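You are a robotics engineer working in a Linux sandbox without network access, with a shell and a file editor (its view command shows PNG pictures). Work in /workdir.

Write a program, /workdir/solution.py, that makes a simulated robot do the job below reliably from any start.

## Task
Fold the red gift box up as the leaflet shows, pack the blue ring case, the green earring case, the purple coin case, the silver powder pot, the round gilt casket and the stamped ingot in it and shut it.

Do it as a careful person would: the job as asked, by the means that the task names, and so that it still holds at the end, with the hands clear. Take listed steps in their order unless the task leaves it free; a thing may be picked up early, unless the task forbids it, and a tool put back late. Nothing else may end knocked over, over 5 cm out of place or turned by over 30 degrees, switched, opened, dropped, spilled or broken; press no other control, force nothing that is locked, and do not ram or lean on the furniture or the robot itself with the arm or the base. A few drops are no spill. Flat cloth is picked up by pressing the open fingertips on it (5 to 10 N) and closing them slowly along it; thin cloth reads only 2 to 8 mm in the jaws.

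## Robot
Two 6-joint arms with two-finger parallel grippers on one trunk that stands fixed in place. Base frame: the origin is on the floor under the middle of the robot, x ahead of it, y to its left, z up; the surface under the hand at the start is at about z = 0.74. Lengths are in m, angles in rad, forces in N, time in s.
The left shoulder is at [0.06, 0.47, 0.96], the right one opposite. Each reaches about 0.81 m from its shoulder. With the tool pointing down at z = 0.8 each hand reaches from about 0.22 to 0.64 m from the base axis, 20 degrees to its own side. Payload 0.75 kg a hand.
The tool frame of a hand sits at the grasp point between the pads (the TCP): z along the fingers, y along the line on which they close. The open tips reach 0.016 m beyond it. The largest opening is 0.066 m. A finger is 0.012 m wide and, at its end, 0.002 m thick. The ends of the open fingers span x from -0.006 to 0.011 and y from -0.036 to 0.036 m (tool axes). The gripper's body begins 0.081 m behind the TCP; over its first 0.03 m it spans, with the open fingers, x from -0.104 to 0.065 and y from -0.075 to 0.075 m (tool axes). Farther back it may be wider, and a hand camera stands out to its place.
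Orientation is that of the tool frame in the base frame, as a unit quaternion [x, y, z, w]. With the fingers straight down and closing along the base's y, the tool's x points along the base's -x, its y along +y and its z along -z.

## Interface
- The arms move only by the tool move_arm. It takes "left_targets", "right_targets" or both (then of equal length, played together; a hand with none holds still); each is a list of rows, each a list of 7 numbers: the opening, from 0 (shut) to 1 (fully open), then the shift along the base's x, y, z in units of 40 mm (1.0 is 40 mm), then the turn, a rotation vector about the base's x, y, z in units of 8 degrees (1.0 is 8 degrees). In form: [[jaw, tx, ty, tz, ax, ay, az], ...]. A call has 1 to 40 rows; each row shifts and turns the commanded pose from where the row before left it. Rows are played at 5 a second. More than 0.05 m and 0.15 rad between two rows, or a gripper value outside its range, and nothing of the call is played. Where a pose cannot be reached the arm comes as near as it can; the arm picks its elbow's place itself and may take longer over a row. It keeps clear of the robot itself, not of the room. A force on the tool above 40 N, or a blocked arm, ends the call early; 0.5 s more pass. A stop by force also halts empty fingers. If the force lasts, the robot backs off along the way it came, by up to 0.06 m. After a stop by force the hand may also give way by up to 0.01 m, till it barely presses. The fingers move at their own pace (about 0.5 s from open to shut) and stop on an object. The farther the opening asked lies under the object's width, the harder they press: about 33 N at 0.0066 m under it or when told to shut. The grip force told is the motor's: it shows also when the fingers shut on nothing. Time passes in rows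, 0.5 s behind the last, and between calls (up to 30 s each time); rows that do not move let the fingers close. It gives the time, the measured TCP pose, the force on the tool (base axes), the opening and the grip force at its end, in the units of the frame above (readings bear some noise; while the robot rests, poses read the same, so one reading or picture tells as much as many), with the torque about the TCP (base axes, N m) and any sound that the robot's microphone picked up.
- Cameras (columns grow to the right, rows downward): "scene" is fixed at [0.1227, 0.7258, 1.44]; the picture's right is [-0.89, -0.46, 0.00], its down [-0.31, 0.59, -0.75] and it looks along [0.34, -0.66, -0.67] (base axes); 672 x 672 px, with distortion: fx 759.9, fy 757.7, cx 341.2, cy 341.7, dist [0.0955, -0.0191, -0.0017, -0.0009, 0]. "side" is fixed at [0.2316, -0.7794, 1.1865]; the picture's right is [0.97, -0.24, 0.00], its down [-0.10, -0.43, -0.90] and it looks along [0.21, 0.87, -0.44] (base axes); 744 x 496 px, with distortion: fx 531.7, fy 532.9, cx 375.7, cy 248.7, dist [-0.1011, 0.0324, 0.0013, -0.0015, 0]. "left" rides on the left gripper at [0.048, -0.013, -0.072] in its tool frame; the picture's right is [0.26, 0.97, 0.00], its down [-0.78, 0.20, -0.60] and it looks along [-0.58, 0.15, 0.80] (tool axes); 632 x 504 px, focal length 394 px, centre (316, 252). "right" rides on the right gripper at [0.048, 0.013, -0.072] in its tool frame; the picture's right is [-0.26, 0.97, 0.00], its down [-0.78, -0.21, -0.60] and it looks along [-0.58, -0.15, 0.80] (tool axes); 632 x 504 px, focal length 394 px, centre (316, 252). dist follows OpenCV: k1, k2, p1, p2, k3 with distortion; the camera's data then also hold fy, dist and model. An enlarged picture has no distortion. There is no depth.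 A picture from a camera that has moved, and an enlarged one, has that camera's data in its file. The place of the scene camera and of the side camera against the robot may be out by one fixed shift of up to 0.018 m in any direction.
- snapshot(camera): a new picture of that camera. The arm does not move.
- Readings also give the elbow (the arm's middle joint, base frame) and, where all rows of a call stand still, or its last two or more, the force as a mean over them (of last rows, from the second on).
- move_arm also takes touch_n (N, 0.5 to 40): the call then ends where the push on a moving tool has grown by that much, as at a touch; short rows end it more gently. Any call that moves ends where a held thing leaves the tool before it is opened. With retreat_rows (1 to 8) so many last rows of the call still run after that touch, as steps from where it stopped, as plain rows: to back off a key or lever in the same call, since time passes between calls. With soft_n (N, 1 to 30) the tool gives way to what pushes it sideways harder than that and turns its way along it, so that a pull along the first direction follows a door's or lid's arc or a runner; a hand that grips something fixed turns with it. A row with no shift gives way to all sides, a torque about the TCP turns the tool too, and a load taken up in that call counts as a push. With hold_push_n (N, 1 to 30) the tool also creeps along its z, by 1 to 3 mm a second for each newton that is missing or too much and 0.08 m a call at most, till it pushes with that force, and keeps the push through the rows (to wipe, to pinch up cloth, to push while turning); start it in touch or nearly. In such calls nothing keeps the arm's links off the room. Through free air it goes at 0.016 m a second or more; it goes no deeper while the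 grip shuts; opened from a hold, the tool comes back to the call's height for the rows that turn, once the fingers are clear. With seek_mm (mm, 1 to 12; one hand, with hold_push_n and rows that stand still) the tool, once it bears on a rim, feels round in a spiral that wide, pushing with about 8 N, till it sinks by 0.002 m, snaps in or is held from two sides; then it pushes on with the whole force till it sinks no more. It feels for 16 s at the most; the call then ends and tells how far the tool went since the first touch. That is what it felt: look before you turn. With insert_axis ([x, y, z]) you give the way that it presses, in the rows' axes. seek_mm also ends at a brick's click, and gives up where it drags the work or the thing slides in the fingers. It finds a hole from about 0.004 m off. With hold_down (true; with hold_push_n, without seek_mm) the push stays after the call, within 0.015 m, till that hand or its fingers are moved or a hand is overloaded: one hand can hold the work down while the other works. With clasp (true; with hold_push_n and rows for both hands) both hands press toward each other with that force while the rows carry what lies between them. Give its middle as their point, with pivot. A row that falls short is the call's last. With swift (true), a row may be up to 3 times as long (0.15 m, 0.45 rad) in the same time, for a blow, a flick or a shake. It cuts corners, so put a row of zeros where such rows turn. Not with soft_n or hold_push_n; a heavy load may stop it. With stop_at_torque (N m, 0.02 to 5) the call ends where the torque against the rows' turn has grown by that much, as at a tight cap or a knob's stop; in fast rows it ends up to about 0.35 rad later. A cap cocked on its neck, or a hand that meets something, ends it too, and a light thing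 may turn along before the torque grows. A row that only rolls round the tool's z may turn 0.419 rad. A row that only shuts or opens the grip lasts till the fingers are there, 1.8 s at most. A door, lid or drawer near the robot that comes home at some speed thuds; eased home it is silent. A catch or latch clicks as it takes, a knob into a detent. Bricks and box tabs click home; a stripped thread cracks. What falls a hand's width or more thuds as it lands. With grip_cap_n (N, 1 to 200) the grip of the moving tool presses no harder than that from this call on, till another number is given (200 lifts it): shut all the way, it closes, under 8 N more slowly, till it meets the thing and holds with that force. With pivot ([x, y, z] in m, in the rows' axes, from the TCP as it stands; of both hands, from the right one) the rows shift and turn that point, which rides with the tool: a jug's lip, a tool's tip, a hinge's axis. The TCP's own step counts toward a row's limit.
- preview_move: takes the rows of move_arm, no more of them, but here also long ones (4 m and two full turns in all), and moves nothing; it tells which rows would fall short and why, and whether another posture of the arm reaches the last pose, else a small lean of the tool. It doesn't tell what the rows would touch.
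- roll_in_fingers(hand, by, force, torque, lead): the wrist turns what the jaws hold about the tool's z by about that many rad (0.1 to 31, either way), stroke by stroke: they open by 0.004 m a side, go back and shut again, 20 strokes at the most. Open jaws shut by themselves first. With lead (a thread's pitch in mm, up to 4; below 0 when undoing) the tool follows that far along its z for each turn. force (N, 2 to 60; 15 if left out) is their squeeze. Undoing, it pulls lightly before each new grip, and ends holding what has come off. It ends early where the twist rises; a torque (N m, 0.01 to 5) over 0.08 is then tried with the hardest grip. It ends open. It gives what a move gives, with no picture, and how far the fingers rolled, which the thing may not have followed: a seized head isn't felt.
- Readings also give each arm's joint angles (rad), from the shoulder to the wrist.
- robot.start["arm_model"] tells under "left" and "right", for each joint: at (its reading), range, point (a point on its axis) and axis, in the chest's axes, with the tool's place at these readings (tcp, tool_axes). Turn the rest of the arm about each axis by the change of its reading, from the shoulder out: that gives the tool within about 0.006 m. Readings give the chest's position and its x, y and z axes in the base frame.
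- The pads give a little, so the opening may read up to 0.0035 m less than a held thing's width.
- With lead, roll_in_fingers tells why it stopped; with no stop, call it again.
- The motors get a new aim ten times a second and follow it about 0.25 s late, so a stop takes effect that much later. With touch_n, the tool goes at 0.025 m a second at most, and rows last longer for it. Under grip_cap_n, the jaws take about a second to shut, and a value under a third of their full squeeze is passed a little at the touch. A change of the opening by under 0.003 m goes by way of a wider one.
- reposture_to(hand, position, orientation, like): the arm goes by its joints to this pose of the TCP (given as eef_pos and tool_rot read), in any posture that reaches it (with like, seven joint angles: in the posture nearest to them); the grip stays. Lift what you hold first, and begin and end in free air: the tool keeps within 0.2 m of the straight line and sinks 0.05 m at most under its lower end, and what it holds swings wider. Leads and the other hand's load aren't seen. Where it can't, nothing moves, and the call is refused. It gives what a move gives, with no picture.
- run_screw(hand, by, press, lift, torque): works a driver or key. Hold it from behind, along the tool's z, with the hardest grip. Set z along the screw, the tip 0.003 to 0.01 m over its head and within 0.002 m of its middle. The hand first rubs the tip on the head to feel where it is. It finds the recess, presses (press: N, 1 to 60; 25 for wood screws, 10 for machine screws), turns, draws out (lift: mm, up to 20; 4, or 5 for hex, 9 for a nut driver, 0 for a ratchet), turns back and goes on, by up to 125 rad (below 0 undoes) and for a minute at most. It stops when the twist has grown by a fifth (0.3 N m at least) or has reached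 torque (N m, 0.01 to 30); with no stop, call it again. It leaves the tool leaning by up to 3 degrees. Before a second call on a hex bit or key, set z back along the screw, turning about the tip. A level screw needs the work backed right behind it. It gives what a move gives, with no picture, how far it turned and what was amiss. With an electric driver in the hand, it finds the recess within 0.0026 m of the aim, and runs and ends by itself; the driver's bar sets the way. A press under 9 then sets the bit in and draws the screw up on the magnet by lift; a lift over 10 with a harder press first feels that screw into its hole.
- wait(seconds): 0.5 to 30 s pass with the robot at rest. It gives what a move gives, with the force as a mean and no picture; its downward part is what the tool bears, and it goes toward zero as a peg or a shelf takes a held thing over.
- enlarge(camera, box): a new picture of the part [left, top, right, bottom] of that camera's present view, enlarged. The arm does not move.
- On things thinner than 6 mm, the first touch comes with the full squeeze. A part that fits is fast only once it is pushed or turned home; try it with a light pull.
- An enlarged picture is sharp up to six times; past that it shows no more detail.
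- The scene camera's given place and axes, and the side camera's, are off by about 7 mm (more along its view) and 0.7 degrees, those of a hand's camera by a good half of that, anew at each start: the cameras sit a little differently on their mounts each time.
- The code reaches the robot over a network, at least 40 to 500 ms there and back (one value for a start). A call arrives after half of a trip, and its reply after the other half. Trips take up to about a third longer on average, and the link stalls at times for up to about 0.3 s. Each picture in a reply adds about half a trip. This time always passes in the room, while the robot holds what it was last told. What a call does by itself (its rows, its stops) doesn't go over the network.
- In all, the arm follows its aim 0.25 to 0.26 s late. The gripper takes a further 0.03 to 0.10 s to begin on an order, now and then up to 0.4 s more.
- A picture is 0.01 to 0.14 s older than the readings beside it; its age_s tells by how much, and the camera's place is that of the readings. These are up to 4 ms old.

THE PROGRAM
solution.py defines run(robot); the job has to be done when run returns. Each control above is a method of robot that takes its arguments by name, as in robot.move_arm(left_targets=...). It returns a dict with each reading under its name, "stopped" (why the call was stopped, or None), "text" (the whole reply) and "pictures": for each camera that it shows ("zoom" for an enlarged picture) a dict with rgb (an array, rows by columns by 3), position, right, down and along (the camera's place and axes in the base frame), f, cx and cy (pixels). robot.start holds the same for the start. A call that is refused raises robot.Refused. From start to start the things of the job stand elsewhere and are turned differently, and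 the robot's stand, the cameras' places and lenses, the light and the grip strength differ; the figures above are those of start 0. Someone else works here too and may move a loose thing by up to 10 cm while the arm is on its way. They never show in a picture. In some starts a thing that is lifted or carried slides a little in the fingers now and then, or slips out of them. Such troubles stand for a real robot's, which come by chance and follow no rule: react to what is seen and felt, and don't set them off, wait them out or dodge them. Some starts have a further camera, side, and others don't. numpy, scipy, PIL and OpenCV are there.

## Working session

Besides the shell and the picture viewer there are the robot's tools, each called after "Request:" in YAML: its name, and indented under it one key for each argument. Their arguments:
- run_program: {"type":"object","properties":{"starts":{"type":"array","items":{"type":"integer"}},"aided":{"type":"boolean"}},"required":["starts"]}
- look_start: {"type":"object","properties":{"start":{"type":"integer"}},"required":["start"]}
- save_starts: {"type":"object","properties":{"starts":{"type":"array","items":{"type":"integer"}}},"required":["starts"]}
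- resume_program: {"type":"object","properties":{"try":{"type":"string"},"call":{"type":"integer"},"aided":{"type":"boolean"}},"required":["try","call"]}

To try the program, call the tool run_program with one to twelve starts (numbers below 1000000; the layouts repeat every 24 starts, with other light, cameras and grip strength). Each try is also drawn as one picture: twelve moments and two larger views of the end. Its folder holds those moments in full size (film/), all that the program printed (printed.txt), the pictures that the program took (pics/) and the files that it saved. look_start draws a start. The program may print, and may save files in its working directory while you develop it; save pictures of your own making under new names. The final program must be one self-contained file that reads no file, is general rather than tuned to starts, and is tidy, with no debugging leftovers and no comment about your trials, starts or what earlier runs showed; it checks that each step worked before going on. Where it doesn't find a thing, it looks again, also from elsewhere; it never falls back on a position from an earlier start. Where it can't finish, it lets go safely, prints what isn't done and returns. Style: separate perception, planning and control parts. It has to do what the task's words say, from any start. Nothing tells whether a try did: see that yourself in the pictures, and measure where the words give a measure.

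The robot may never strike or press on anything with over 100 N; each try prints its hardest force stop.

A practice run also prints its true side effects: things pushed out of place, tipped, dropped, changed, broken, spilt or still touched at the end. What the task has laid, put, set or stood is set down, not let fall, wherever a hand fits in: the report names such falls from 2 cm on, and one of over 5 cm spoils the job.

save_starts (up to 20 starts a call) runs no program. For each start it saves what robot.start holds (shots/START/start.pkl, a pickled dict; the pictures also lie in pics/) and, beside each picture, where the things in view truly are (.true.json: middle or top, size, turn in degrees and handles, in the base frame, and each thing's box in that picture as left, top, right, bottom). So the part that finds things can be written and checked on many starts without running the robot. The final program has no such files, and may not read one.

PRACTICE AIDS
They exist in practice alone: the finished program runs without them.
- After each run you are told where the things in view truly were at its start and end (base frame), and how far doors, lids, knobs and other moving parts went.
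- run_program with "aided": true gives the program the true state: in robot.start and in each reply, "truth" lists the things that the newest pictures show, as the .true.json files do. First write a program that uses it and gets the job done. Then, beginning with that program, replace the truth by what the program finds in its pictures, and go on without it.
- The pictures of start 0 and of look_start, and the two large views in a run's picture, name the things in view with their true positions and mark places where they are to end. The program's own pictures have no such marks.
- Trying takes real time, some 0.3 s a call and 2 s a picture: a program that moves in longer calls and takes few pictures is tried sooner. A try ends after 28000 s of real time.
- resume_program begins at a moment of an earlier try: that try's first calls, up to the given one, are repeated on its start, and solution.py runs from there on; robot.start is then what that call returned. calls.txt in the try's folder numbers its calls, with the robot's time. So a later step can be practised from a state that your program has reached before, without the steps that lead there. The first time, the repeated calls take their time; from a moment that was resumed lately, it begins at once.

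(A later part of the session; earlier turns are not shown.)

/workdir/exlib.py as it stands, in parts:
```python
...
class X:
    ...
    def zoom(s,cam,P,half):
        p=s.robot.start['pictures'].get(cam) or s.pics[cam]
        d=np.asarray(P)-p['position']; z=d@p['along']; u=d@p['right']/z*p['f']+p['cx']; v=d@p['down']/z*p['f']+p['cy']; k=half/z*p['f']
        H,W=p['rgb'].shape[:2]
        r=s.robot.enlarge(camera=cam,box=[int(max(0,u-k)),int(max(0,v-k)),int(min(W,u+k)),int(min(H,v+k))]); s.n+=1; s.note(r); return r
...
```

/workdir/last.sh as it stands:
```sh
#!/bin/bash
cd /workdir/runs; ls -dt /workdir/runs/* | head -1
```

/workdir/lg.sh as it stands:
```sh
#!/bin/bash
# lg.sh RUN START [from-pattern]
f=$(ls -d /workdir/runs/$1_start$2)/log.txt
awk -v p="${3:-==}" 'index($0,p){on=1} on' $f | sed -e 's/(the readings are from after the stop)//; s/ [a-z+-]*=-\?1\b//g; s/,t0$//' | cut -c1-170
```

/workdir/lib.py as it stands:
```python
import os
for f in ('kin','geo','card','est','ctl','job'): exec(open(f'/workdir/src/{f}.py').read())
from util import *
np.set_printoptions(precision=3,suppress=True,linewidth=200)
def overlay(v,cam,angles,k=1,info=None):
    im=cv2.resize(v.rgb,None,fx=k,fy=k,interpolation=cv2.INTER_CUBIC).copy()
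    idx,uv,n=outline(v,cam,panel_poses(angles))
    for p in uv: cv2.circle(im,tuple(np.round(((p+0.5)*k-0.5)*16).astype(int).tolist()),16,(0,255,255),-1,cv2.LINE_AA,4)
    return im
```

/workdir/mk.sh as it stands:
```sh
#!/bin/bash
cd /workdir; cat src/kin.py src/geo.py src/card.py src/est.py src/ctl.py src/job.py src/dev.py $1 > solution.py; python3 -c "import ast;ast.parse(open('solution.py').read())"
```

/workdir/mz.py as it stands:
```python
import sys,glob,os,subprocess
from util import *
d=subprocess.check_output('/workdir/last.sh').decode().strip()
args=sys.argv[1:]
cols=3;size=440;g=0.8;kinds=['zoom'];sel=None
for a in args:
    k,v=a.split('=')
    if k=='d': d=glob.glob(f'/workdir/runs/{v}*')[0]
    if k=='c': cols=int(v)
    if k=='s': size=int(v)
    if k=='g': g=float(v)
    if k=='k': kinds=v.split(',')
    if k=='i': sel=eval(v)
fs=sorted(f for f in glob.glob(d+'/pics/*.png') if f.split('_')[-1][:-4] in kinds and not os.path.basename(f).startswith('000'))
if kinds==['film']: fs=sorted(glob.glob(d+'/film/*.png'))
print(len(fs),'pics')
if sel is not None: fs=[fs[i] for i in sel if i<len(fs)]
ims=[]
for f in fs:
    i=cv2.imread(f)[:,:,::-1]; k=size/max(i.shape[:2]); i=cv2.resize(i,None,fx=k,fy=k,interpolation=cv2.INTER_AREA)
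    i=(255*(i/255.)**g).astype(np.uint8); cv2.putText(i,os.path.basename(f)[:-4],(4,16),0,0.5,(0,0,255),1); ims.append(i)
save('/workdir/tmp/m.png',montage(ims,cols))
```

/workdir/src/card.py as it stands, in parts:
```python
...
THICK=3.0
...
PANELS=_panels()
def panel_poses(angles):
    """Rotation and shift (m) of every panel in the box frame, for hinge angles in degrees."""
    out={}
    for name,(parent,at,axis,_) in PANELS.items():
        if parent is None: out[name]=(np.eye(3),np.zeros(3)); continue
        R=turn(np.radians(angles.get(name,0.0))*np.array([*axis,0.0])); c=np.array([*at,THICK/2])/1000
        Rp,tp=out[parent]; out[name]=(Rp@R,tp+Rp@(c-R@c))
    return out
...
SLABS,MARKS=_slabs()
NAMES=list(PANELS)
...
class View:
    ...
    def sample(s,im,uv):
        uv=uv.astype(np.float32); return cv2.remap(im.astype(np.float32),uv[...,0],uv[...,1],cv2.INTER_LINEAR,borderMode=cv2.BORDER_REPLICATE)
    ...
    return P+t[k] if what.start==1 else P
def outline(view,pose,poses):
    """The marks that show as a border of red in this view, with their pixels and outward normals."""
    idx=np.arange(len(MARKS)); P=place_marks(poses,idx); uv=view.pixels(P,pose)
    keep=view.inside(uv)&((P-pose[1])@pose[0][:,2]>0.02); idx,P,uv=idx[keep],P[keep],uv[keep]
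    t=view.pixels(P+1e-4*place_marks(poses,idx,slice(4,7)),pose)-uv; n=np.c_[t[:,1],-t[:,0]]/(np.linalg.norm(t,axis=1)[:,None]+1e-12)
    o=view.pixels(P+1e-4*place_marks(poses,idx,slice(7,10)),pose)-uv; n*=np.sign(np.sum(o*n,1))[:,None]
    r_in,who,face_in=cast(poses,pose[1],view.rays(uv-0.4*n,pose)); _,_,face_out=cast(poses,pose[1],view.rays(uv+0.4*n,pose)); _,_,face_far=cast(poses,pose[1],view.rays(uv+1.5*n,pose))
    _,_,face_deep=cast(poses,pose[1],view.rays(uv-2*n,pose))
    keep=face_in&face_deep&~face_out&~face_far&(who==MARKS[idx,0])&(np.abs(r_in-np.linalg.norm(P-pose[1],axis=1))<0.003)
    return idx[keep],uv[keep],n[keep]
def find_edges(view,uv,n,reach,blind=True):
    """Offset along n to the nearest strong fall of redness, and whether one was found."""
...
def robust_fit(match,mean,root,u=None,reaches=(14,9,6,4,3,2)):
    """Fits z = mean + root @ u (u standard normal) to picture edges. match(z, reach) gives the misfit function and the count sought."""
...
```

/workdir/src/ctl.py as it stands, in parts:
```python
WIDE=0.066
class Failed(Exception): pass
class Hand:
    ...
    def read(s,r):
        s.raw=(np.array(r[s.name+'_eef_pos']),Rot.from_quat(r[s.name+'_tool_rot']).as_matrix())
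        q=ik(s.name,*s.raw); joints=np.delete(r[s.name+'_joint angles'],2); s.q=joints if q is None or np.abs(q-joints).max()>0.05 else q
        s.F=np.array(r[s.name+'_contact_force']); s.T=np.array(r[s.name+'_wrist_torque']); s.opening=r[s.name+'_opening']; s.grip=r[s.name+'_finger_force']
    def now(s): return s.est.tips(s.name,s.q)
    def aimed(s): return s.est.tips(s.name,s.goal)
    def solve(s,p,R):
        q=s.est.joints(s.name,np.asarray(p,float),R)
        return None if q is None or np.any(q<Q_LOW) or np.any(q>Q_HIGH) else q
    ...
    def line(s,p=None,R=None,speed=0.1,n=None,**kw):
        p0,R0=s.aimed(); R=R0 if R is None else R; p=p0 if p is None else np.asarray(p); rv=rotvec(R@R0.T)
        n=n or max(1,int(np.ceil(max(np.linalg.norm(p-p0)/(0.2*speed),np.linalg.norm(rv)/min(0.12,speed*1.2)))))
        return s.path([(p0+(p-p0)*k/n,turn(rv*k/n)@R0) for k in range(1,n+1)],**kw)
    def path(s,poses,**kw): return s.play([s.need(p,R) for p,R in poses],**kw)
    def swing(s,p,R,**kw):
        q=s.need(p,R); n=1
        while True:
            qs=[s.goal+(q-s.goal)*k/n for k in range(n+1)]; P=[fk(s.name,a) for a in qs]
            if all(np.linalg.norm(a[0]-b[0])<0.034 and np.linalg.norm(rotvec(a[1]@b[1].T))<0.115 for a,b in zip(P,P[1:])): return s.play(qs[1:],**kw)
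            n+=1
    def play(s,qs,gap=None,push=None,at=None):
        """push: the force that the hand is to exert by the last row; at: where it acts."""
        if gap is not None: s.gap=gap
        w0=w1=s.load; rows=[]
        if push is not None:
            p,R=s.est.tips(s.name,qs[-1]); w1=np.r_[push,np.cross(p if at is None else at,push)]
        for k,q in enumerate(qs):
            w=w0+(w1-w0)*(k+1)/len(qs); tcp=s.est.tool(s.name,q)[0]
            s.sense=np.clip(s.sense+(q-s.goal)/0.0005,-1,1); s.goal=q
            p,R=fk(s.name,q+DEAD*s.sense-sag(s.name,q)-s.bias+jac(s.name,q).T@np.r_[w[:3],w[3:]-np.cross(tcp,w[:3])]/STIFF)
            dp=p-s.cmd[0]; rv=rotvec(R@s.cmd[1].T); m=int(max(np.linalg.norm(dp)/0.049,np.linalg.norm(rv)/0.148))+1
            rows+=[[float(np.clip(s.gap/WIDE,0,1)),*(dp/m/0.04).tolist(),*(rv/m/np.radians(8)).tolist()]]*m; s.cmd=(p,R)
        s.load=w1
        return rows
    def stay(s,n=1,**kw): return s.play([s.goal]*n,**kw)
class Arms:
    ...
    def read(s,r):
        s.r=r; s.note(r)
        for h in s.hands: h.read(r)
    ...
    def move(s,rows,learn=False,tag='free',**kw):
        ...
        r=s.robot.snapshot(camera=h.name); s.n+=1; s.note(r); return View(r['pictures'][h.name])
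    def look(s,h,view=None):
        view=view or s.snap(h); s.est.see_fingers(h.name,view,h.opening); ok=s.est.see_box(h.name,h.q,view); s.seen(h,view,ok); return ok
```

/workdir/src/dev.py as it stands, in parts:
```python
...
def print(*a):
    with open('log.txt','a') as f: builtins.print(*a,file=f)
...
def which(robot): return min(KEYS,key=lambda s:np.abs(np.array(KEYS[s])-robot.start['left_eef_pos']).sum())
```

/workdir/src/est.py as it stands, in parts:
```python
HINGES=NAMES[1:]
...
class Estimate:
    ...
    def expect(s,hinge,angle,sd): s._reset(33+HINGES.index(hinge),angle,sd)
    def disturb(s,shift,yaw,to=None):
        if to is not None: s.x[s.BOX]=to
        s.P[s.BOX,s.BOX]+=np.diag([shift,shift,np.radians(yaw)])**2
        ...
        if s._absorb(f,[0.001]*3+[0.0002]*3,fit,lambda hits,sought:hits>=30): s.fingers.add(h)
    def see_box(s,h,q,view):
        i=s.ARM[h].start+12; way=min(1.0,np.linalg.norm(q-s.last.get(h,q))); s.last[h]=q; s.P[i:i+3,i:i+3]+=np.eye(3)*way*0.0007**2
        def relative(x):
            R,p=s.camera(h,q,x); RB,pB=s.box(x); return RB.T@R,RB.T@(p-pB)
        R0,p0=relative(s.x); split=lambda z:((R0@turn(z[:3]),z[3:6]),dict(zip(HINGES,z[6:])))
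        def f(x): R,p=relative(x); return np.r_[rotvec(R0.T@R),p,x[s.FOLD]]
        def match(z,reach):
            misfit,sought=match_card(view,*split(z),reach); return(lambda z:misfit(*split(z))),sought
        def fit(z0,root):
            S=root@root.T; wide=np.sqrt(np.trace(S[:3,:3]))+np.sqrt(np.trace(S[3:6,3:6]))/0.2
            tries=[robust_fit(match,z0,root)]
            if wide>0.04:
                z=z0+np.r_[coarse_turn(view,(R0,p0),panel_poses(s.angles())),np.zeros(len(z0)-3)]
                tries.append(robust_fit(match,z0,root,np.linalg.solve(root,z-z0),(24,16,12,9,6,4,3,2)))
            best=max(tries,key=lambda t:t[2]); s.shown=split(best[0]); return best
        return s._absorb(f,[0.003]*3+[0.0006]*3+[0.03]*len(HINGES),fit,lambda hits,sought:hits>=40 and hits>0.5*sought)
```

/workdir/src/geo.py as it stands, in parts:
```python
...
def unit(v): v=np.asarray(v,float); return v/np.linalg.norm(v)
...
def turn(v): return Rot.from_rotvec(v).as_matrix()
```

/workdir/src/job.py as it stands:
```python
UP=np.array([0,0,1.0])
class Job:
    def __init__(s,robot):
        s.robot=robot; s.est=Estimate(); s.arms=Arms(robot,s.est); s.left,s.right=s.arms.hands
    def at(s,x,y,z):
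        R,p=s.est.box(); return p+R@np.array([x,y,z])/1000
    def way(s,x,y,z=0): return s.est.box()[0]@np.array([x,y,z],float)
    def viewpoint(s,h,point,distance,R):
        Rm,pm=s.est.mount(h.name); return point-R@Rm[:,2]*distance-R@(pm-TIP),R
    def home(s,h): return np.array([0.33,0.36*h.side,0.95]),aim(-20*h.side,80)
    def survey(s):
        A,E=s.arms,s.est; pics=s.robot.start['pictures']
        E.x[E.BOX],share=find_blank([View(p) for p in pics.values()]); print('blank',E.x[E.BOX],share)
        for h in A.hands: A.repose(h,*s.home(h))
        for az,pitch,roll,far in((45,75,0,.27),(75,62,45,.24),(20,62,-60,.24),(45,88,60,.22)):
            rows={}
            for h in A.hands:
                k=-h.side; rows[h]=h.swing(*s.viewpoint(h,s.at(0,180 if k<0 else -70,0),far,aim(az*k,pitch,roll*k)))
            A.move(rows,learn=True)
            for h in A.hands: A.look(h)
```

View /workdir/tmp/m.png

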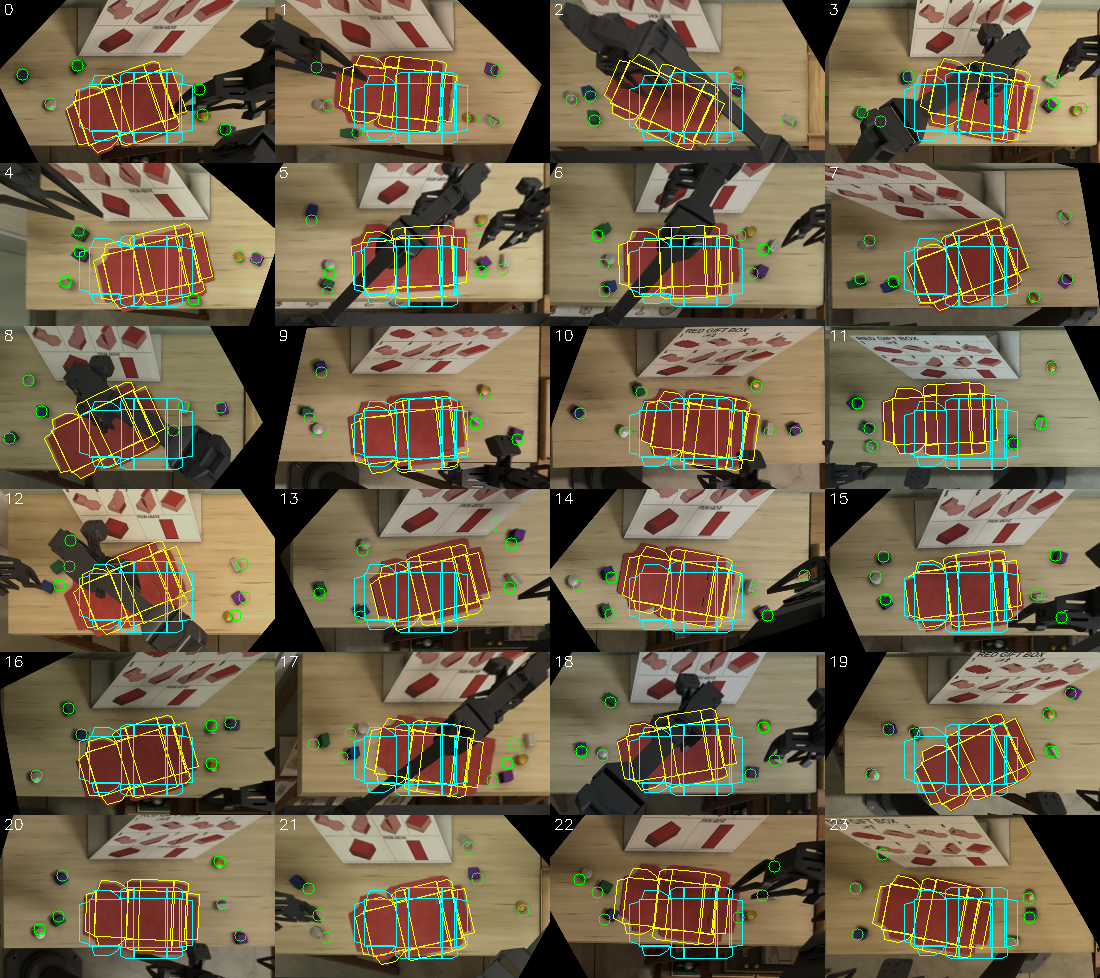

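```bash
cd /workdir
python3 - <<'EOF'
import re
s=open('/workdir/src/est.py').read()
s=s.replace("def see_box(s,h,q,view):","def see_box(s,h,q,view,watch=()):")
s=s.replace("""            best=max(tries,key=lambda t:t[2]); s.shown""","""            best=max(tries,key=lambda t:t[2])
            for hinge in watch:
                i=6+HINGES.index(hinge); z=best[0].copy(); z[i]=scan_hinge(view,*split(z),hinge,z0[i],3*np.sqrt(S[i,i]))
                if abs(z[i]-best[0][i])>2: best=max(best,robust_fit(match,z0,root,np.linalg.solve(root,z-z0),(6,4,3,2)),key=lambda t:t[2]-0.4*t[3])
            s.shown""")
open('/workdir/src/est.py','w').write(s)
s=open('/workdir/src/card.py').read()
s+='''
def carried_by(hinge):
    return [k for k,n in enumerate(NAMES) if n==hinge or (PANELS[n][0] is not None and PANELS[n][0]!='base' and NAMES.index(PANELS[n][0]) in carried_by_cache(hinge,k))]
'''
s=s[:s.index('\ndef carried_by')]+'''
def carried_by(hinge):
    """The panels that turn with this hinge."""
    names=[hinge]
    for name,(parent,*_) in PANELS.items():
        if parent in names: names.append(name)
    return names
def scan_hinge(view,cam,angles,hinge,middle,span):
    """The hinge's angle at which the outline of its panels lies best on the picture's edges."""
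    own=[NAMES.index(n) for n in carried_by(hinge)]
    def score(angle):
        idx,uv,n=outline(view,cam,panel_poses({**angles,hinge:angle}),own)
        if len(idx)==0: return 0.0
        off,ok=find_edges(view,uv,n,6)
        return np.sum(ok*np.exp(-(off/4)**2))-0.3*np.sum(view.sample(view.blind,uv[None])==0)
    return max(np.arange(max(-2,middle-span),min(125,middle+span),2.5),key=score)
'''
s=s.replace("def outline(view,pose,poses):","def outline(view,pose,poses,panels=None):").replace("idx=np.arange(len(MARKS)); P=place_marks","idx=np.flatnonzero(np.isin(MARKS[:,0],range(len(NAMES)) if panels is None else panels)); P=place_marks")
open('/workdir/src/card.py','w').write(s)
s=open('/workdir/src/ctl.py').read()
s=s.replace("def look(s,h,view=None):","def look(s,h,view=None,watch=()):").replace("s.est.see_box(h.name,h.q,view)","s.est.see_box(h.name,h.q,view,watch)")
s=s.replace('''        if gap is not None: s.gap=gap
        w0''','''        gaps=np.broadcast_to(s.gap if gap is None else gap,len(qs)); s.gap=float(gaps[-1])
        w0''').replace("np.clip(s.gap/WIDE,0,1)","np.clip(gaps[k]/WIDE,0,1)")
open('/workdir/src/ctl.py','w').write(s)
EOF
cat > src/fold.py <<'EOF'
FLAPS={'side+':((96.6,0),(1,0),46.4,40),'side-':((-96.6,0),(-1,0),46.4,40),'wing+':((92,194),(1,0),38.5,12),'wing-':((-92,194),(-1,0),38.5,12),
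       'flap':((0,244),(0,1),38.5,45),'inner':((0,-119.5),(0,-1),49.5,20)}
def rest_after(angle): return 0.6*max(0.0,angle-13)
def fold_for(rest): return rest/0.6+13
def touch_gap(width,inset,angle,tilt):
    """The opening (mm) at which the outer finger touches a flap, the inner tip standing inset mm inside the crease."""
    a,t=np.radians([angle,tilt]); r=np.linspace(0,width,60)
    x=inset+r*np.cos(a)+1.5*np.sin(a); z=r*np.sin(a)-1.5-1.5*np.cos(a)-1.8*np.sin(t)
    across,up=x*np.cos(t)+z*np.sin(t),z*np.cos(t)-x*np.sin(t)
    return across[up>=min(0,up.max())].max()
class Grip:
    """Tool poses astride one crease: the inner fingertip stands on the card and is the pivot."""
    def __init__(s,job,name,hand,along,lean):
        s.job=job; s.name=name; s.hand=hand; s.along=along; s.lean=lean; s.width=FLAPS[name][2]; s.place()
    def place(s):
        (x,y),out=FLAPS[s.name][:2]; s.out=s.job.way(*out); s.axis=np.cross(s.out,UP); c=s.job.at(x,y,THICK)
        s.home=s.axis*np.sign(s.axis@(shoulder(s.hand.name)-c)); s.crease=c+s.home*s.along/1000
        lam=np.radians(s.lean); z=-UP*np.cos(lam)-s.home*np.sin(lam); x=s.home*np.cos(lam)-UP*np.sin(lam); s.R=np.stack([x,np.cross(z,x),z],1)
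    def pivot(s,inset): return s.crease-s.out*inset/1000
    def pose(s,inset,gap,tilt,lift=0.0):
        T=turn(s.axis*np.radians(tilt))
        return s.pivot(inset)+(T@(s.out*gap/2-s.R[:,0]*5*np.sign(s.lean))+UP*(lift+1.8*max(0,np.sin(np.radians(tilt)))))/1000,T@s.R
    def settle(s,inset,gap,tilt):
        """Takes the place where the fingertips have come to stand as the pivot."""
        s.crease=s.crease+np.clip(s.hand.now()[0]-s.pose(inset,gap,tilt)[0],-0.004,0.004)
    def fits(s):
        keys=[s.pose(10,62,-4),s.pose(10,62,0,60),s.pose(10,46,52),s.pose(44,30,45),s.pose(44,66,0,60)]
        return all(s.hand.solve(p+0.015*unit((p-shoulder(s.hand.name))*[1,1,0]),R) is not None for p,R in keys)
def choose_grip(job,name):
    for lean in range(6,40,2):
        for hand in job.arms.hands:
            g=Grip(job,name,hand,FLAPS[name][3],lean)
            if g.fits(): return g
    raise Failed(f'no hand reaches the {name}')
def land(J,g,inset,gap,tilt,force):
    A,h=J.arms,g.hand
    A.move({h:h.line(*g.pose(inset,gap,tilt,55),gap=gap/1000)+h.line(*g.pose(inset,gap,tilt,7),speed=0.08)},learn=True,grip_cap_n=30)
    A.move({h:h.line(*g.pose(inset,gap,tilt),n=2)+h.stay(2,push=-UP*10,at=g.pivot(inset-6))},tag='land')
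    g.settle(inset,gap,tilt)
    return h.line(*g.pose(inset,gap,tilt),n=2,push=-UP*force,at=g.pivot(inset-6))
def leave(J,g,inset,gap,tilt):
    A,h=J.arms,g.hand
    A.move({h:h.line(*g.pose(inset,gap,tilt,3),n=2,push=np.zeros(3))+h.stay(2,gap=min(WIDE,gap/1000+0.01))+h.line(*g.pose(inset,gap,0,55))},tag='free')
def prise(J,g,rest):
    A,h=J.arms,g.hand; P=J.P
    edge=g.width*np.cos(np.radians(rest))+1.5*np.sin(np.radians(rest)); inset=min(P['a1'] if rest<8 else P['a2'],60-edge); gap=inset+edge+6
    tilt=-np.degrees(3/gap)-1.5 if rest<8 else -1.5
    rows=land(J,g,inset,gap,tilt,P['F'])
    if A.r['stopped']: return rest
    A.move({h:rows+h.line(*g.pose(inset,inset+edge,tilt),n=3,gap=0)+h.stay(2)},grip_cap_n=P['N'],tag='shut')
    if A.r['stopped'] or h.opening*1000<edge-8: leave(J,g,inset,h.opening*1000,tilt); return rest
    rise=np.degrees(np.arctan2(g.width*np.sin(np.radians(rest))-1.5,inset+edge))-tilt
    def held(t):
        psi=np.radians(rise+t); angle=psi+np.arcsin(inset/g.width*np.sin(psi))
        return np.degrees(angle),(inset*np.cos(psi)+g.width*np.cos(angle-psi))*np.cos(np.radians(rise))
    tilts=np.linspace(tilt,P['tilt'],10)[1:]; poses=[g.pose(inset,held(t)[1]-1,t) for t in tilts]
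    A.move({h:h.path(poses[:3],push=-UP*P['F'],at=g.pivot(-14))+h.path(poses[3:])},tag=f'turn->{held(tilts[-1])[0]:.0f},{held(tilts[-1])[1]:.0f}')
    if A.r['stopped']: leave(J,g,inset,h.opening*1000,20); return rest_after(held(tilts[-1])[0]-15)
    gap=h.opening*1000; g.settle(inset,gap,tilts[-1])
    A.move({h:h.path([g.pose(inset,gap,t) for t in np.linspace(tilts[-1],22,6)[1:]],push=-UP*10,at=g.pivot(inset))},tag='back')
    leave(J,g,inset,gap,22)
    return rest_after(held(tilts[-1])[0]-6)
def wrap(J,g,rest,goal):
    A,h=J.arms,g.hand; P=J.P
    edge=g.width*np.cos(np.radians(rest))+1.5; inset=min(g.width+1,61-edge); gap=66
    top=min(goal,135 if inset<g.width-12 else 178)
    angles=np.linspace(rest,top,15)[1:]; tilts=np.interp(angles,[rest,min(rest+62,122),135,180],[0,42,42,P['end']])
    gaps=np.array([touch_gap(g.width,inset,a,t) for a,t in zip(angles,tilts)])
    rows=land(J,g,inset,gap,0,P['Fw'])
    if A.r['stopped']: return rest
    poses=[g.pose(inset,w,t) for w,t in zip(gaps,tilts)]; told=(gaps-np.linspace(1,3,len(gaps)))/1000
    rows+=h.line(*g.pose(inset,inset+edge,0),n=1,gap=(inset+edge)/1000)+h.path(poses[:9],gap=told[:9],push=-UP*P['Fw'],at=g.pivot(inset-10))
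    A.move({h:rows},tag=f'wrap a{inset:.0f}->{angles[8]:.0f},{gaps[8]:.0f}')
    if not A.r['stopped']: A.move({h:h.path(poses[9:],gap=told[9:],push=-UP*P['Fw'],at=g.pivot(inset-gaps[-1]*0.7))},tag=f'wrap->{top:.0f},{gaps[-1]:.0f}')
    if P.get('zoom'): A.zoom('side',g.crease,0.08)
    if not A.r['stopped']:
        A.move({h:h.path(poses[-2::-2],gap=gaps[-2::-2]/1000,push=-UP*8,at=g.pivot(inset))},tag='back')
    leave(J,g,inset,gaps[0],tilts[0])
    return rest_after(top-3)
def crease(J,name,target):
    A,E=J.arms,J.est; g=choose_grip(J,name); h=g.hand; print('==',name,h.name,'lean',g.lean,J.P)
    A.move({h:h.swing(*g.pose(10,62,0,70),gap=WIDE)+h.line(*g.pose(10,62,0,55))},learn=True); A.look(h)
    for _ in range(6):
        g.place(); rest=E.angles()[name]
        if rest>target-3: break
        guess=prise(J,g,rest) if rest<J.P['sw'] else wrap(J,g,rest,fold_for(target))
        E.disturb(0.006,2); E.expect(name,guess,12); A.look(h,watch=[name]); print('   guess',round(guess))
    A.move({h:h.line(h.aimed()[0]+UP*0.05)+h.swing(*J.home(h))})
EOF
cat >> src/kin.py <<'EOF'
def shoulder(h): return np.array([0.06,0.47 if h=='left' else -0.47,0.9598])
EOF
sed -i 's#src/job.py#src/job.py src/fold.py#' mk.sh; sed -i "s/'job')/'job','fold')/" lib.py
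cat > e9.py <<'EOF'
def run(robot):
    J=Job(robot); J.survey(); A=J.arms; k=which(robot); L,R=A.hands
    A.move({h:h.swing(*J.home(h)) for h in A.hands})
    J.P=dict(a1=9,a2=14,F=21,N=12,tilt=50,Fw=18,end=18,sw=36)
    J.P.update({10:dict(zoom=1),17:dict(F=18,N=12,a1=13,sw=30),9:dict(F=23,N=14,tilt=54,end=12,zoom=1)}[k])
    crease(J,'side-',90); crease(J,'side+',90); crease(J,'wing+',99)
EOF
./mk.sh e9.py
```

```text
(no output)
```

Request:
run_program:
  starts: [10,17,9]
  aided: true

```text
start 10: the program crashed; ended at 234 s after 113 calls; force stops 1, the hardest at 40 N; side effects: none; picture: runs/014_start10/film.png
truly, at the start (base frame, m): red gift box middle [0.429, -0.106, 0.741], turned -8.0 degrees; blue ring case middle [0.502, 0.432, 0.75], turned 41.0 degrees; red gift box inside top [0.43, -0.104, 0.743], turned -8.0 degrees; green earring case middle [0.588, 0.188, 0.749], turned 24.0 degrees; purple coin case middle [0.424, -0.429, 0.748], turned 115.0 degrees; silver powder pot middle [0.426, 0.251, 0.75], turned -160.0 degrees; round gilt casket middle [0.608, -0.276, 0.75], turned -162.0 degrees; stamped ingot middle [0.428, -0.325, 0.748], turned -6.0 degrees; red gift box left lid wing middle [0.348, 0.091, 0.741], turned to 0.0 degrees (shut 90.0, open 0.0); red gift box inner wall middle [0.408, -0.251, 0.741], turned to -0.0 degrees (shut 90.0, open 0.0); red gift box wall top middle [0.412, -0.225, 0.741], turned to -0.0 degrees (shut 90.0, open 0.0); red gift box front wall middle [0.416, -0.198, 0.741], turned to -0.0 degrees (shut 90.0, open 0.0); red gift box left back ear middle [0.324, 0.003, 0.741], turned to 0.0 degrees (shut 90.0, open 0.0); red gift box lid middle [0.456, 0.072, 0.741], turned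 to -0.0 degrees (shut 90.0, open 0.0); red gift box right front ear middle [0.534, -0.218, 0.741], turned to -0.0 degrees (shut 90.0, open 0.0); red gift box lid flap middle [0.468, 0.154, 0.741], turned to 0.0 degrees (shut 90.0, open 0.0)
truly, at the end (base frame, m): red gift box middle [0.438, -0.104, 0.741], turned -13.0 degrees; blue ring case middle [0.502, 0.432, 0.75], turned 41.0 degrees; red gift box inside top [0.438, -0.102, 0.743], turned -13.0 degrees; green earring case middle [0.588, 0.188, 0.749], turned 24.0 degrees; purple coin case middle [0.424, -0.429, 0.748], turned 115.0 degrees; silver powder pot middle [0.426, 0.251, 0.75], turned -160.0 degrees; round gilt casket middle [0.608, -0.276, 0.75], turned -162.0 degrees; stamped ingot middle [0.428, -0.325, 0.748], turned -6.0 degrees; red gift box inner wall middle [0.404, -0.246, 0.742], turned to -0.0 degrees (shut 90.0, open 0.0); red gift box wall top middle [0.41, -0.22, 0.742], turned to 0.0 degrees (shut 90.0, open 0.0); red gift box left front ear middle [0.315, -0.172, 0.765], turned to -9.5 degrees (shut 90.0, open 0.0); red gift box front wall middle [0.416, -0.194, 0.742], turned to 0.1 degrees (shut 90.0, open 0.0); red gift box right front ear middle [0.513, -0.219, 0.765], turned to -1.2 degrees (shut 90.0, open 0.0); red gift box left lid wing middle [0.373, 0.1, 0.742], turned to 0.4 degrees (shut 90.0, open 0.0); red gift box left side middle [0.342, -0.081, 0.765], turned to 85.0 degrees (shut 90.0, open 0.0); red gift box lid flap middle [0.498, 0.153, 0.742], turned to 0.0 degrees (shut 90.0, open 0.0)
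truly, parts that move: red gift box left lid wing turns from 90 (shut) to 0 (open) degrees: 0 at the start, 0 to 0.4 on the way, 0.4 at the end; red gift box inner wall turns from 90 (shut) to 0 (open) degrees: -0 at the start, -0 to -0 on the way, -0 at the end; red gift box wall top turns from 90 (shut) to 0 (open) degrees: -0 at the start, -0 to -0 on the way, 0 at the end; red gift box front wall turns from 90 (shut) to 0 (open) degrees: -0 at the start, -0 to 0.6 on the way, 0.1 at the end; red gift box left back ear turns from 90 (shut) to 0 (open) degrees: 0 at the start, -25 to 0 on the way, -9.8 at the end; red gift box lid turns from 90 (shut) to 0 (open) degrees: -0 at the start, -0 to -0 on the way, -0 at the end; red gift box right front ear turns from 90 (shut) to 0 (open) degrees: -0 at the start, -14.5 to 0.4 on the way, -1.2 at the end; red gift box lid flap turns from 90 (shut) to 0 (open) degrees: 0 at the start, 0 to 0 on the way, 0 at the end
Traceback (most recent call last):
  File "solution.py", line 504, in run
    crease(J,'side-',90); crease(J,'side+',90); crease(J,'wing+',99)
                                                ~~~~~~^^^^^^^^^^^^^^
  File "solution.py", line 458, in crease
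    A,E=J.arms,J.est; g=choose_grip(J,name); h=g.hand; print('==',name,h.name,'lean',g.lean,J.P)
                        ~~~~~~~~~~~^^^^^^^^
  File "solution.py", line 411, in choose_grip
    raise Failed(f'no hand reaches the {name}')
<run_path>.Failed: no hand reaches the wing+

start 17: the program crashed; ended at 212 s after 105 calls; force stops 0; side effects: none; picture: runs/014_start17/film.png
truly, at the start (base frame, m): red gift box middle [0.425, -0.102, 0.741], turned -8.0 degrees; blue ring case middle [0.431, 0.284, 0.75], turned 10.0 degrees; red gift box inside top [0.425, -0.1, 0.743], turned -8.0 degrees; green earring case middle [0.482, 0.399, 0.749], turned 10.0 degrees; purple coin case middle [0.339, -0.318, 0.748], turned -168.0 degrees; silver powder pot middle [0.527, 0.249, 0.75], turned -57.0 degrees; round gilt casket middle [0.405, -0.377, 0.75], turned 22.0 degrees; stamped ingot middle [0.481, -0.408, 0.748], turned 6.0 degrees; red gift box left lid wing middle [0.343, 0.095, 0.741], turned to 0.0 degrees (shut 90.0, open 0.0); red gift box left back ear middle [0.32, 0.007, 0.741], turned to 0.0 degrees (shut 90.0, open 0.0); red gift box lid middle [0.452, 0.076, 0.741], turned to -0.0 degrees (shut 90.0, open 0.0); red gift box lid flap middle [0.464, 0.158, 0.741], turned to 0.0 degrees (shut 90.0, open 0.0); red gift box inner wall middle [0.404, -0.247, 0.741], turned to -0.0 degrees (shut 90.0, open 0.0); red gift box wall top middle [0.408, -0.22, 0.741], turned to -0.0 degrees (shut 90.0, open 0.0); red gift box front wall middle [0.412, -0.194, 0.741], turned to -0.0 degrees (shut 90.0, open 0.0); red gift box left front ear middle [0.293, -0.178, 0.741], turned to -0.0 degrees (shut 90.0, open 0.0)
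truly, at the end (base frame, m): red gift box middle [0.418, -0.1, 0.742], turned -13.0 degrees; blue ring case middle [0.431, 0.284, 0.75], turned 10.0 degrees; red gift box inside top [0.419, -0.099, 0.743], turned -13.0 degrees; green earring case middle [0.482, 0.399, 0.749], turned 10.0 degrees; purple coin case middle [0.339, -0.318, 0.748], turned -168.0 degrees; silver powder pot middle [0.527, 0.249, 0.75], turned -57.0 degrees; round gilt casket middle [0.405, -0.377, 0.75], turned 22.0 degrees; stamped ingot middle [0.481, -0.408, 0.748], turned 6.0 degrees; red gift box inner wall middle [0.387, -0.243, 0.742], turned to -0.0 degrees (shut 90.0, open 0.0); red gift box wall top middle [0.392, -0.217, 0.742], turned to -0.0 degrees (shut 90.0, open 0.0); red gift box left front ear middle [0.298, -0.171, 0.764], turned to -4.5 degrees (shut 90.0, open 0.0); red gift box front wall middle [0.398, -0.191, 0.742], turned to 0.0 degrees (shut 90.0, open 0.0); red gift box right front ear middle [0.495, -0.215, 0.765], turned to -0.1 degrees (shut 90.0, open 0.0); red gift box lid flap middle [0.475, 0.157, 0.742], turned to 0.0 degrees (shut 90.0, open 0.0); red gift box left side middle [0.321, -0.079, 0.765], turned to 81.6 degrees (shut 90.0, open 0.0); red gift box left lid wing middle [0.351, 0.102, 0.742], turned to 0.4 degrees (shut 90.0, open 0.0)
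truly, parts that move: red gift box left lid wing turns from 90 (shut) to 0 (open) degrees: 0 at the start, 0 to 0.4 on the way, 0.4 at the end; red gift box left back ear turns from 90 (shut) to 0 (open) degrees: 0 at the start, -16.2 to 0.6 on the way, -4.6 at the end; red gift box lid turns from 90 (shut) to 0 (open) degrees: -0 at the start, -0 to -0 on the way, -0 at the end; red gift box lid flap turns from 90 (shut) to 0 (open) degrees: 0 at the start, 0 to 0 on the way, 0 at the end; red gift box inner wall turns from 90 (shut) to 0 (open) degrees: -0 at the start, -0 to -0 on the way, -0 at the end; red gift box wall top turns from 90 (shut) to 0 (open) degrees: -0 at the start, -0 to -0 on the way, -0 at the end; red gift box front wall turns from 90 (shut) to 0 (open) degrees: -0 at the start, -0 to 0.5 on the way, 0 at the end; red gift box left front ear turns from 90 (shut) to 0 (open) degrees: -0 at the start, -16.1 to 0.1 on the way, -4.5 at the end
Traceback (most recent call last):
  File "solution.py", line 504, in run
    crease(J,'side-',90); crease(J,'side+',90); crease(J,'wing+',99)
                                                ~~~~~~^^^^^^^^^^^^^^
  File "solution.py", line 458, in crease
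    A,E=J.arms,J.est; g=choose_grip(J,name); h=g.hand; print('==',name,h.name,'lean',g.lean,J.P)
                        ~~~~~~~~~~~^^^^^^^^
  File "solution.py", line 411, in choose_grip
    raise Failed(f'no hand reaches the {name}')
<run_path>.Failed: no hand reaches the wing+

start 9: the program crashed; ended at 104 s after 49 calls; force stops 0; side effects: gift box is still touched; picture: runs/014_start9/film.png
truly, at the start (base frame, m): red gift box middle [0.419, -0.042, 0.741], turned 7.0 degrees; blue ring case middle [0.664, 0.365, 0.75], turned -158.0 degrees; red gift box inside top [0.419, -0.04, 0.743], turned 7.0 degrees; green earring case middle [0.483, 0.416, 0.749], turned 84.0 degrees; purple coin case middle [0.399, -0.418, 0.748], turned 163.0 degrees; silver powder pot middle [0.416, 0.374, 0.75], turned -161.0 degrees; round gilt casket middle [0.571, -0.289, 0.75], turned -100.0 degrees; stamped ingot middle [0.46, -0.252, 0.748], turned 50.0 degrees; red gift box left front ear middle [0.311, -0.15, 0.741], turned to -0.0 degrees (shut 90.0, open 0.0); red gift box left lid wing middle [0.289, 0.127, 0.741], turned to 0.0 degrees (shut 90.0, open 0.0); red gift box lid middle [0.398, 0.137, 0.741], turned to -0.0 degrees (shut 90.0, open 0.0); red gift box left side middle [0.3, -0.056, 0.741], turned to 0.0 degrees (shut 90.0, open 0.0); red gift box left back ear middle [0.289, 0.036, 0.741], turned to 0.0 degrees (shut 90.0, open 0.0); red gift box front wall middle [0.43, -0.134, 0.741], turned to -0.0 degrees (shut 90.0, open 0.0); red gift box wall top middle [0.433, -0.161, 0.741], turned to -0.0 degrees (shut 90.0, open 0.0); red gift box back wall middle [0.408, 0.05, 0.741], turned to -0.0 degrees (shut 90.0, open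 0.0)
truly, at the end (base frame, m): red gift box middle [0.438, -0.033, 0.741], turned 10.0 degrees; blue ring case middle [0.664, 0.365, 0.75], turned -158.0 degrees; red gift box inside top [0.438, -0.031, 0.743], turned 10.0 degrees; green earring case middle [0.483, 0.416, 0.749], turned 84.0 degrees; purple coin case middle [0.399, -0.418, 0.748], turned 163.0 degrees; silver powder pot middle [0.416, 0.374, 0.75], turned -161.0 degrees; round gilt casket middle [0.571, -0.289, 0.75], turned -100.0 degrees; stamped ingot middle [0.46, -0.252, 0.748], turned 50.0 degrees; red gift box left side middle [0.34, -0.049, 0.765], turned to 82.7 degrees (shut 90.0, open 0.0); red gift box left front ear middle [0.354, -0.143, 0.765], turned to -4.3 degrees (shut 90.0, open 0.0); red gift box front wall middle [0.454, -0.124, 0.742], turned to 0.3 degrees (shut 90.0, open 0.0); red gift box wall top middle [0.458, -0.151, 0.742], turned to -0.0 degrees (shut 90.0, open 0.0); red gift box left back ear middle [0.323, 0.042, 0.764], turned to -4.4 degrees (shut 90.0, open 0.0); red gift box inner wall middle [0.463, -0.177, 0.742], turned to -0.0 degrees (shut 90.0, open 0.0); red gift box back wall middle [0.423, 0.059, 0.741], turned to 0.0 degrees (shut 90.0, open 0.0); red gift box right side middle [0.557, -0.013, 0.742], turned to 0.1 degrees (shut 90.0, open 0.0)
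truly, parts that move: red gift box left front ear turns from 90 (shut) to 0 (open) degrees: -0 at the start, -19.5 to 0.1 on the way, -4.3 at the end; red gift box left lid wing turns from 90 (shut) to 0 (open) degrees: 0 at the start, 0 to 0 on the way, 0 at the end; red gift box lid turns from 90 (shut) to 0 (open) degrees: -0 at the start, -0 to -0 on the way, -0 at the end; red gift box left side turns from 90 (shut) to 0 (open) degrees: 0 at the start, 0 to 146 on the way, 82.7 at the end; red gift box left back ear turns from 90 (shut) to 0 (open) degrees: 0 at the start, -19.7 to 0 on the way, -4.4 at the end; red gift box front wall turns from 90 (shut) to 0 (open) degrees: -0 at the start, -0 to 0.3 on the way, 0.3 at the end; red gift box wall top turns from 90 (shut) to 0 (open) degrees: -0 at the start, -0 to -0 on the way, -0 at the end; red gift box back wall turns from 90 (shut) to 0 (open) degrees: -0 at the start, -0 to 0.1 on the way, 0 at the end
Traceback (most recent call last):
  File "solution.py", line 504, in run
    crease(J,'side-',90); crease(J,'side+',90); crease(J,'wing+',99)
    ~~~~~~^^^^^^^^^^^^^^
  File "solution.py", line 463, in crease
    guess=prise(J,g,rest) if rest<J.P['sw'] else wrap(J,g,rest,fold_for(target))
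                                                 ~~~~^^^^^^^^^^^^^^^^^^^^^^^^^^^
  File "solution.py", line 449, in wrap
    rows+=h.line(*g.pose(inset,inset+edge,0),n=1,gap=(inset+edge)/1000)+h.path(poses[:9],gap=told[:9],push=-UP*P['Fw'],at=g.pivot(inset-10))
                                                                        ~~~~~~^^^^^^^^^^^^^^^^^^^^^^^^^^^^^^^^^^^^^^^^^^^^^^^^^^^^^^^^^^^^^^
  File "solution.py", line 310, in path
    def path(s,poses,**kw): return s.play([s.need(p,R) for p,R in poses],**kw)
                                           ~~~~~~^^^^^
  File "solution.py", line 304, in need
    if q is None: raise Failed(f'the {s.name} hand cannot reach {np.round(p,3)}')
                  ^^^^^^^^^^^^^^^^^^^^^^^^^^^^^^^^^^^^^^^^^^^^^^^^^^^^^^^^^^^^^^^
<run_path>.Failed: the right hand cannot reach [ 0.382 -0.078  0.757]
```

```bash
cd /workdir; ./lg.sh 014 10 | cut -c1-150 | sed -e 's/ B\[0\.[0-9]*, .*$//' ; python3 mz.py d=014_start10 k=zoom c=3 s=420
```

```text
== side- right lean 6 {'a1': 9, 'a2': 14, 'F': 21, 'N': 12, 'tilt': 50, 'Fw': 18, 'end': 18, 'sw': 36, 'zoom': 1}
#17 look r True (192, 203, 0.9) B[0.4289 -0.1046 -8.3]  | 
#19 land r e[-0.8 -2.9 -0.9] r[-0.6 0.0 -0.5] F[-5 -10 20] o60.4 g0 | 
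#20 shut r e[0.6 -0.2 0.3] r[-0.5 0.3 -0.1] F[-5 -7 30] o53.1 g10 | 
#21 turn->62,51 r e[-5.8 2.1 -0.8] r[-0.2 0.4 1.3] F[-8 -7 24] o43.5 g10 | side-=55
#22 back r e[-4.5 0.1 -0.5] r[-0.6 0.8 0.4] F[4 3 9] o43.4 g10 | side-=28
#24 look r True (189, 212, 0.8) B[0.4325 -0.1037 -9.0] side-=25 | side-=26
   guess 26
#26 land r e[-0.2 -0.4 -0.4] r[0.1 -0.0 -0.1] F[-2 -1 17] o62.1 g0 | side-=26
#27 shut r e[2.1 0.1 0.1] r[-0.0 0.1 0.1] F[-4 -6 23] o52.7 g10 | side-=26
#28 turn->86,47 r e[-1.0 1.1 -2.1] r[-0.1 -0.5 0.6] F[-5 -2 20] o37.3 g3 | side-=92
#29 back r e[1.3 -3.5 0.7] r[-0.7 7.0 0.3] F[-5 -6 2] o15.5 g3 | side-=95
   TEXT stopped in row 5 (right hand): the held thing left the tool; the commanded pose is now the measured one
#31 look r True (143, 158, 2.2) B[0.4382 -0.1014 -9.0] side-=53 | side-=52
   guess 40
#33 land r e[1.1 -1.5 -0.3] r[0.3 0.1 0.0] F[2 0 14] o66.0 g0 | side-=52
#34 wrap a32->106,41 r e[-1.3 0.9 -0.5] r[-0.4 0.1 -0.2] F[-5 -5 18] o38.3 g0 | side-=106
#35 wrap->135,22 r e[-4.9 1.1 -0.7] r[-0.7 0.6 0.5] F[-10 -9 20] o17.7 g2 | side-=135 fear-=-2 bear-=-2
#37 back r e[-2.7 1.7 0.4] r[0.2 0.5 0.3] F[5 7 1] o58.8 g0 | side-=70
#39 look r True (161, 173, 0.6) B[0.4422 -0.1010 -8.6] side-=70 | side-=70
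   guess 71
#41 land r e[0.5 -0.7 -0.4] r[0.1 0.0 -0.2] F[-3 -4 15] o66.1 g0 | side-=70
#42 wrap a44->130,34 r e[-1.9 1.5 -0.8] r[-0.9 0.1 -0.3] F[-7 -6 20] o30.7 g0 | side-=133
#43 wrap->163,17 r e[-9.2 1.7 6.8] r[-0.7 0.8 0.3] F[-2 -3 24] o16.6 g9 | side-=143 fear-=-12 bear-=-12
#45 back r e[-1.0 1.5 0.1] r[0.1 0.4 -0.4] F[6 6 4] o59.7 g0 | side-=80 bear-=-2
#47 look r True (157, 172, 1.3) B[0.4431 -0.1009 -8.5] side-=80 | side-=79 bear-=-2
   guess 88
#49 land r e[-0.5 -0.7 -0.1] r[0.1 -0.1 0.2] F[-3 -5 16] o65.9 g0 | side-=79 bear-=-2
#50 wrap a47->133,34 r e[-3.8 1.2 -0.6] r[-1.1 0.7 -0.4] F[-9 -7 24] o30.6 g0 | side-=135 fear-=-4 bear-=-4
#51 wrap->163,18 r e[-8.0 1.4 7.1] r[-0.6 1.0 0.2] F[-1 -3 25] o18.3 g9 | side-=145 fear-=-17 bear-=-17
#53 back r e[-1.5 1.2 0.3] r[-0.0 0.4 -0.3] F[5 6 3] o56.4 g0 | side-=83 fear-=-7 bear-=-7
#55 look r True (156, 175, 0.4) B[0.4437 -0.1009 -8.1] side-=84 | side-=83 fear-=-7 bear-=-7
   guess 88
#57 land r e[-1.2 -0.8 -0.0] r[-0.1 0.1 -0.1] F[0 -0 15] o65.5 g0 | side-=83 fear-=-7 bear-=-7
#58 wrap a47->135,33 r e[-4.5 0.5 -0.8] r[-1.0 0.5 -0.3] F[-7 -6 21] o30.1 g0 | side-=135 fear-=-7 bear-=-7
#59 wrap->163,18 r e[-6.7 1.8 6.3] r[-0.7 0.9 0.0] F[-0 -1 22] o17.7 g8 | side-=147 fear-=-24 bear-=-24
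#61 back r e[11.5 2.4 9.4] r[-0.7 31.0 -0.8] F[9 7 2] o36.9 g0 | side-=127 fear-=-10 bear-=-10
   TEXT stopped in row 4 (right hand): the force on the tool passed its limit at 40 N ; the commanded pose is now the measured one
#63 look r True (153, 174, 0.9) B[0.4464 -0.0996 -8.5] side-=87 | side-=86 fear-=-10 bear-=-10
   guess 88
== side+ right lean 10 {'a1': 9, 'a2': 14, 'F': 21, 'N': 12, 'tilt': 50, 'Fw': 18, 'end': 18, 'sw': 36, 'zoom': 1}
#66 look r True (145, 154, 1.0) B[0.4470 -0.0994 -8.4] side-=87 | 
#68 land r e[2.0 -1.1 1.0] r[0.2 -0.6 -0.2] F[-8 -6 14] o63.2 g0 | 
#69 shut r e[3.1 -2.0 -0.7] r[0.3 -1.1 0.4] F[15 9 12] o48.1 g7 | 
#70 turn->62,51 r e[1.5 -7.0 -4.3] r[0.9 0.1 -1.6] F[4 1 20] o43.4 g10 | side+=53 side-=86
#71 back r e[-1.2 -2.3 0.1] r[-1.9 -9.6 1.6] F[5 7 -1] o29.4 g0 | side+=19 side-=86
   TEXT stopped in row 5 (right hand): the held thing left the tool; the commanded pose is now the measured one
#73 look r True (132, 140, 1.9) B[0.4507 -0.1031 -10.1] side+=20 side-=87 | side+=19
   guess 26
#75 land r e[-0.5 -1.0 -0.5] r[0.1 0.0 -0.5] F[3 1 14] o64.7 g1 | side+=19 side-=86
#76 shut r e[-0.7 -0.1 0.1] r[0.3 -0.5 -0.4] F[10 8 14] o56.7 g9 | side+=19 side-=86
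#77 turn->81,49 r e[4.1 -4.8 -2.4] r[-0.1 -0.6 -0.1] F[7 6 18] o40.6 g9 | side+=73 side-=86
#78 back r e[3.5 -0.9 1.3] r[-0.0 -1.0 0.3] F[-4 -5 10] o39.9 g9 | side+=45 side-=86
#80 look r True (84, 99, 1.4) B[0.4448 -0.1022 -11.3] side+=38 side-=87 | side+=38 side-=86
   guess 37
#82 land r e[-1.2 -0.3 -0.7] r[-0.0 0.1 -0.0] F[-1 -1 16] o66.3 g0 | side+=38 side-=86
#83 wrap a23->100,41 r e[1.3 -0.7 -1.3] r[-0.3 -0.7 -0.3] F[1 3 18] o37.4 g0 | side+=102 side-=85
#84 wrap->135,16 r e[6.3 -3.3 -1.1] r[-0.9 -1.4 0.1] F[4 3 19] o14.0 g0 | side+=129 side-=85
#86 back r e[4.8 -2.4 0.5] r[-0.1 -0.7 0.0] F[-6 -6 9] o59.2 g0 | side+=71 side-=85
#88 look r True (97, 102, 0.8) B[0.4407 -0.1016 -11.8] side+=70 side-=87 | side+=71 side-=85
   guess 71
#90 land r e[-3.2 -0.2 -1.3] r[-0.4 0.6 0.5] F[-9 -8 19] o66.2 g0 | side+=71 side-=85
#91 wrap a44->130,34 r e[7.1 -0.7 -0.8] r[-0.9 -1.8 0.4] F[2 2 18] o30.4 g0 | side+=133 side-=85
#92 wrap->163,17 r e[15.3 -0.9 7.0] r[-0.6 -2.1 0.3] F[-1 -5 22] o16.2 g6 | side+=142 fear+=-10 bear+=-10 side-=85
#94 back r e[8.4 -0.7 1.1] r[0.1 -1.0 -0.1] F[-5 -4 11] o59.3 g0 | side+=80 side-=85
#96 look r True (111, 112, 0.9) B[0.4413 -0.1036 -12.1] side+=80 side-=87 | side+=80 side-=85
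   guess 88
#98 land r e[1.9 -0.8 -0.4] r[0.2 0.0 -0.0] F[2 2 14] o65.4 g0 | side+=80 side-=85
#99 wrap a47->133,34 r e[3.1 -1.3 -1.7] r[-0.8 -1.1 0.1] F[1 3 17] o29.9 g0 | side+=133 side-=85
#100 wrap->163,18 r e[10.9 -2.0 5.3] r[-0.7 -1.4 0.3] F[-3 -6 22] o16.9 g5 | side+=141 fear+=-9 bear+=-9 side-=85
#102 back r e[4.1 -1.6 0.1] r[-0.0 -0.7 0.2] F[-5 -6 10] o56.1 g0 | side+=82 side-=85
#104 look r True (105, 107, 0.8) B[0.4402 -0.1014 -12.5] side+=82 side-=87 | side+=82 side-=85
   guess 88
#106 land r e[-0.5 -0.6 -0.6] r[0.2 -0.2 0.0] F[-3 -5 14] o65.7 g0 | side+=82 side-=85
#107 wrap a47->134,34 r e[2.9 -2.5 -1.6] r[-0.7 -0.9 0.6] F[3 0 18] o30.5 g0 | side+=136 fear+=-5 bear+=-5 side-=85
#108 wrap->163,18 r e[10.7 -2.3 6.2] r[-0.2 -1.6 0.5] F[-3 -7 25] o17.4 g6 | side+=143 fear+=-13 bear+=-14 side-=85
#110 back r e[3.8 -2.3 0.3] r[-0.2 -0.9 -0.1] F[-6 -7 11] o55.5 g0 | side+=83 bear+=-2 side-=85
#112 look r True (101, 106, 0.5) B[0.4377 -0.1013 -13.1] side+=84 side-=87 | side+=83 bear+=-2 side-=85
   guess 88
8 pics
```

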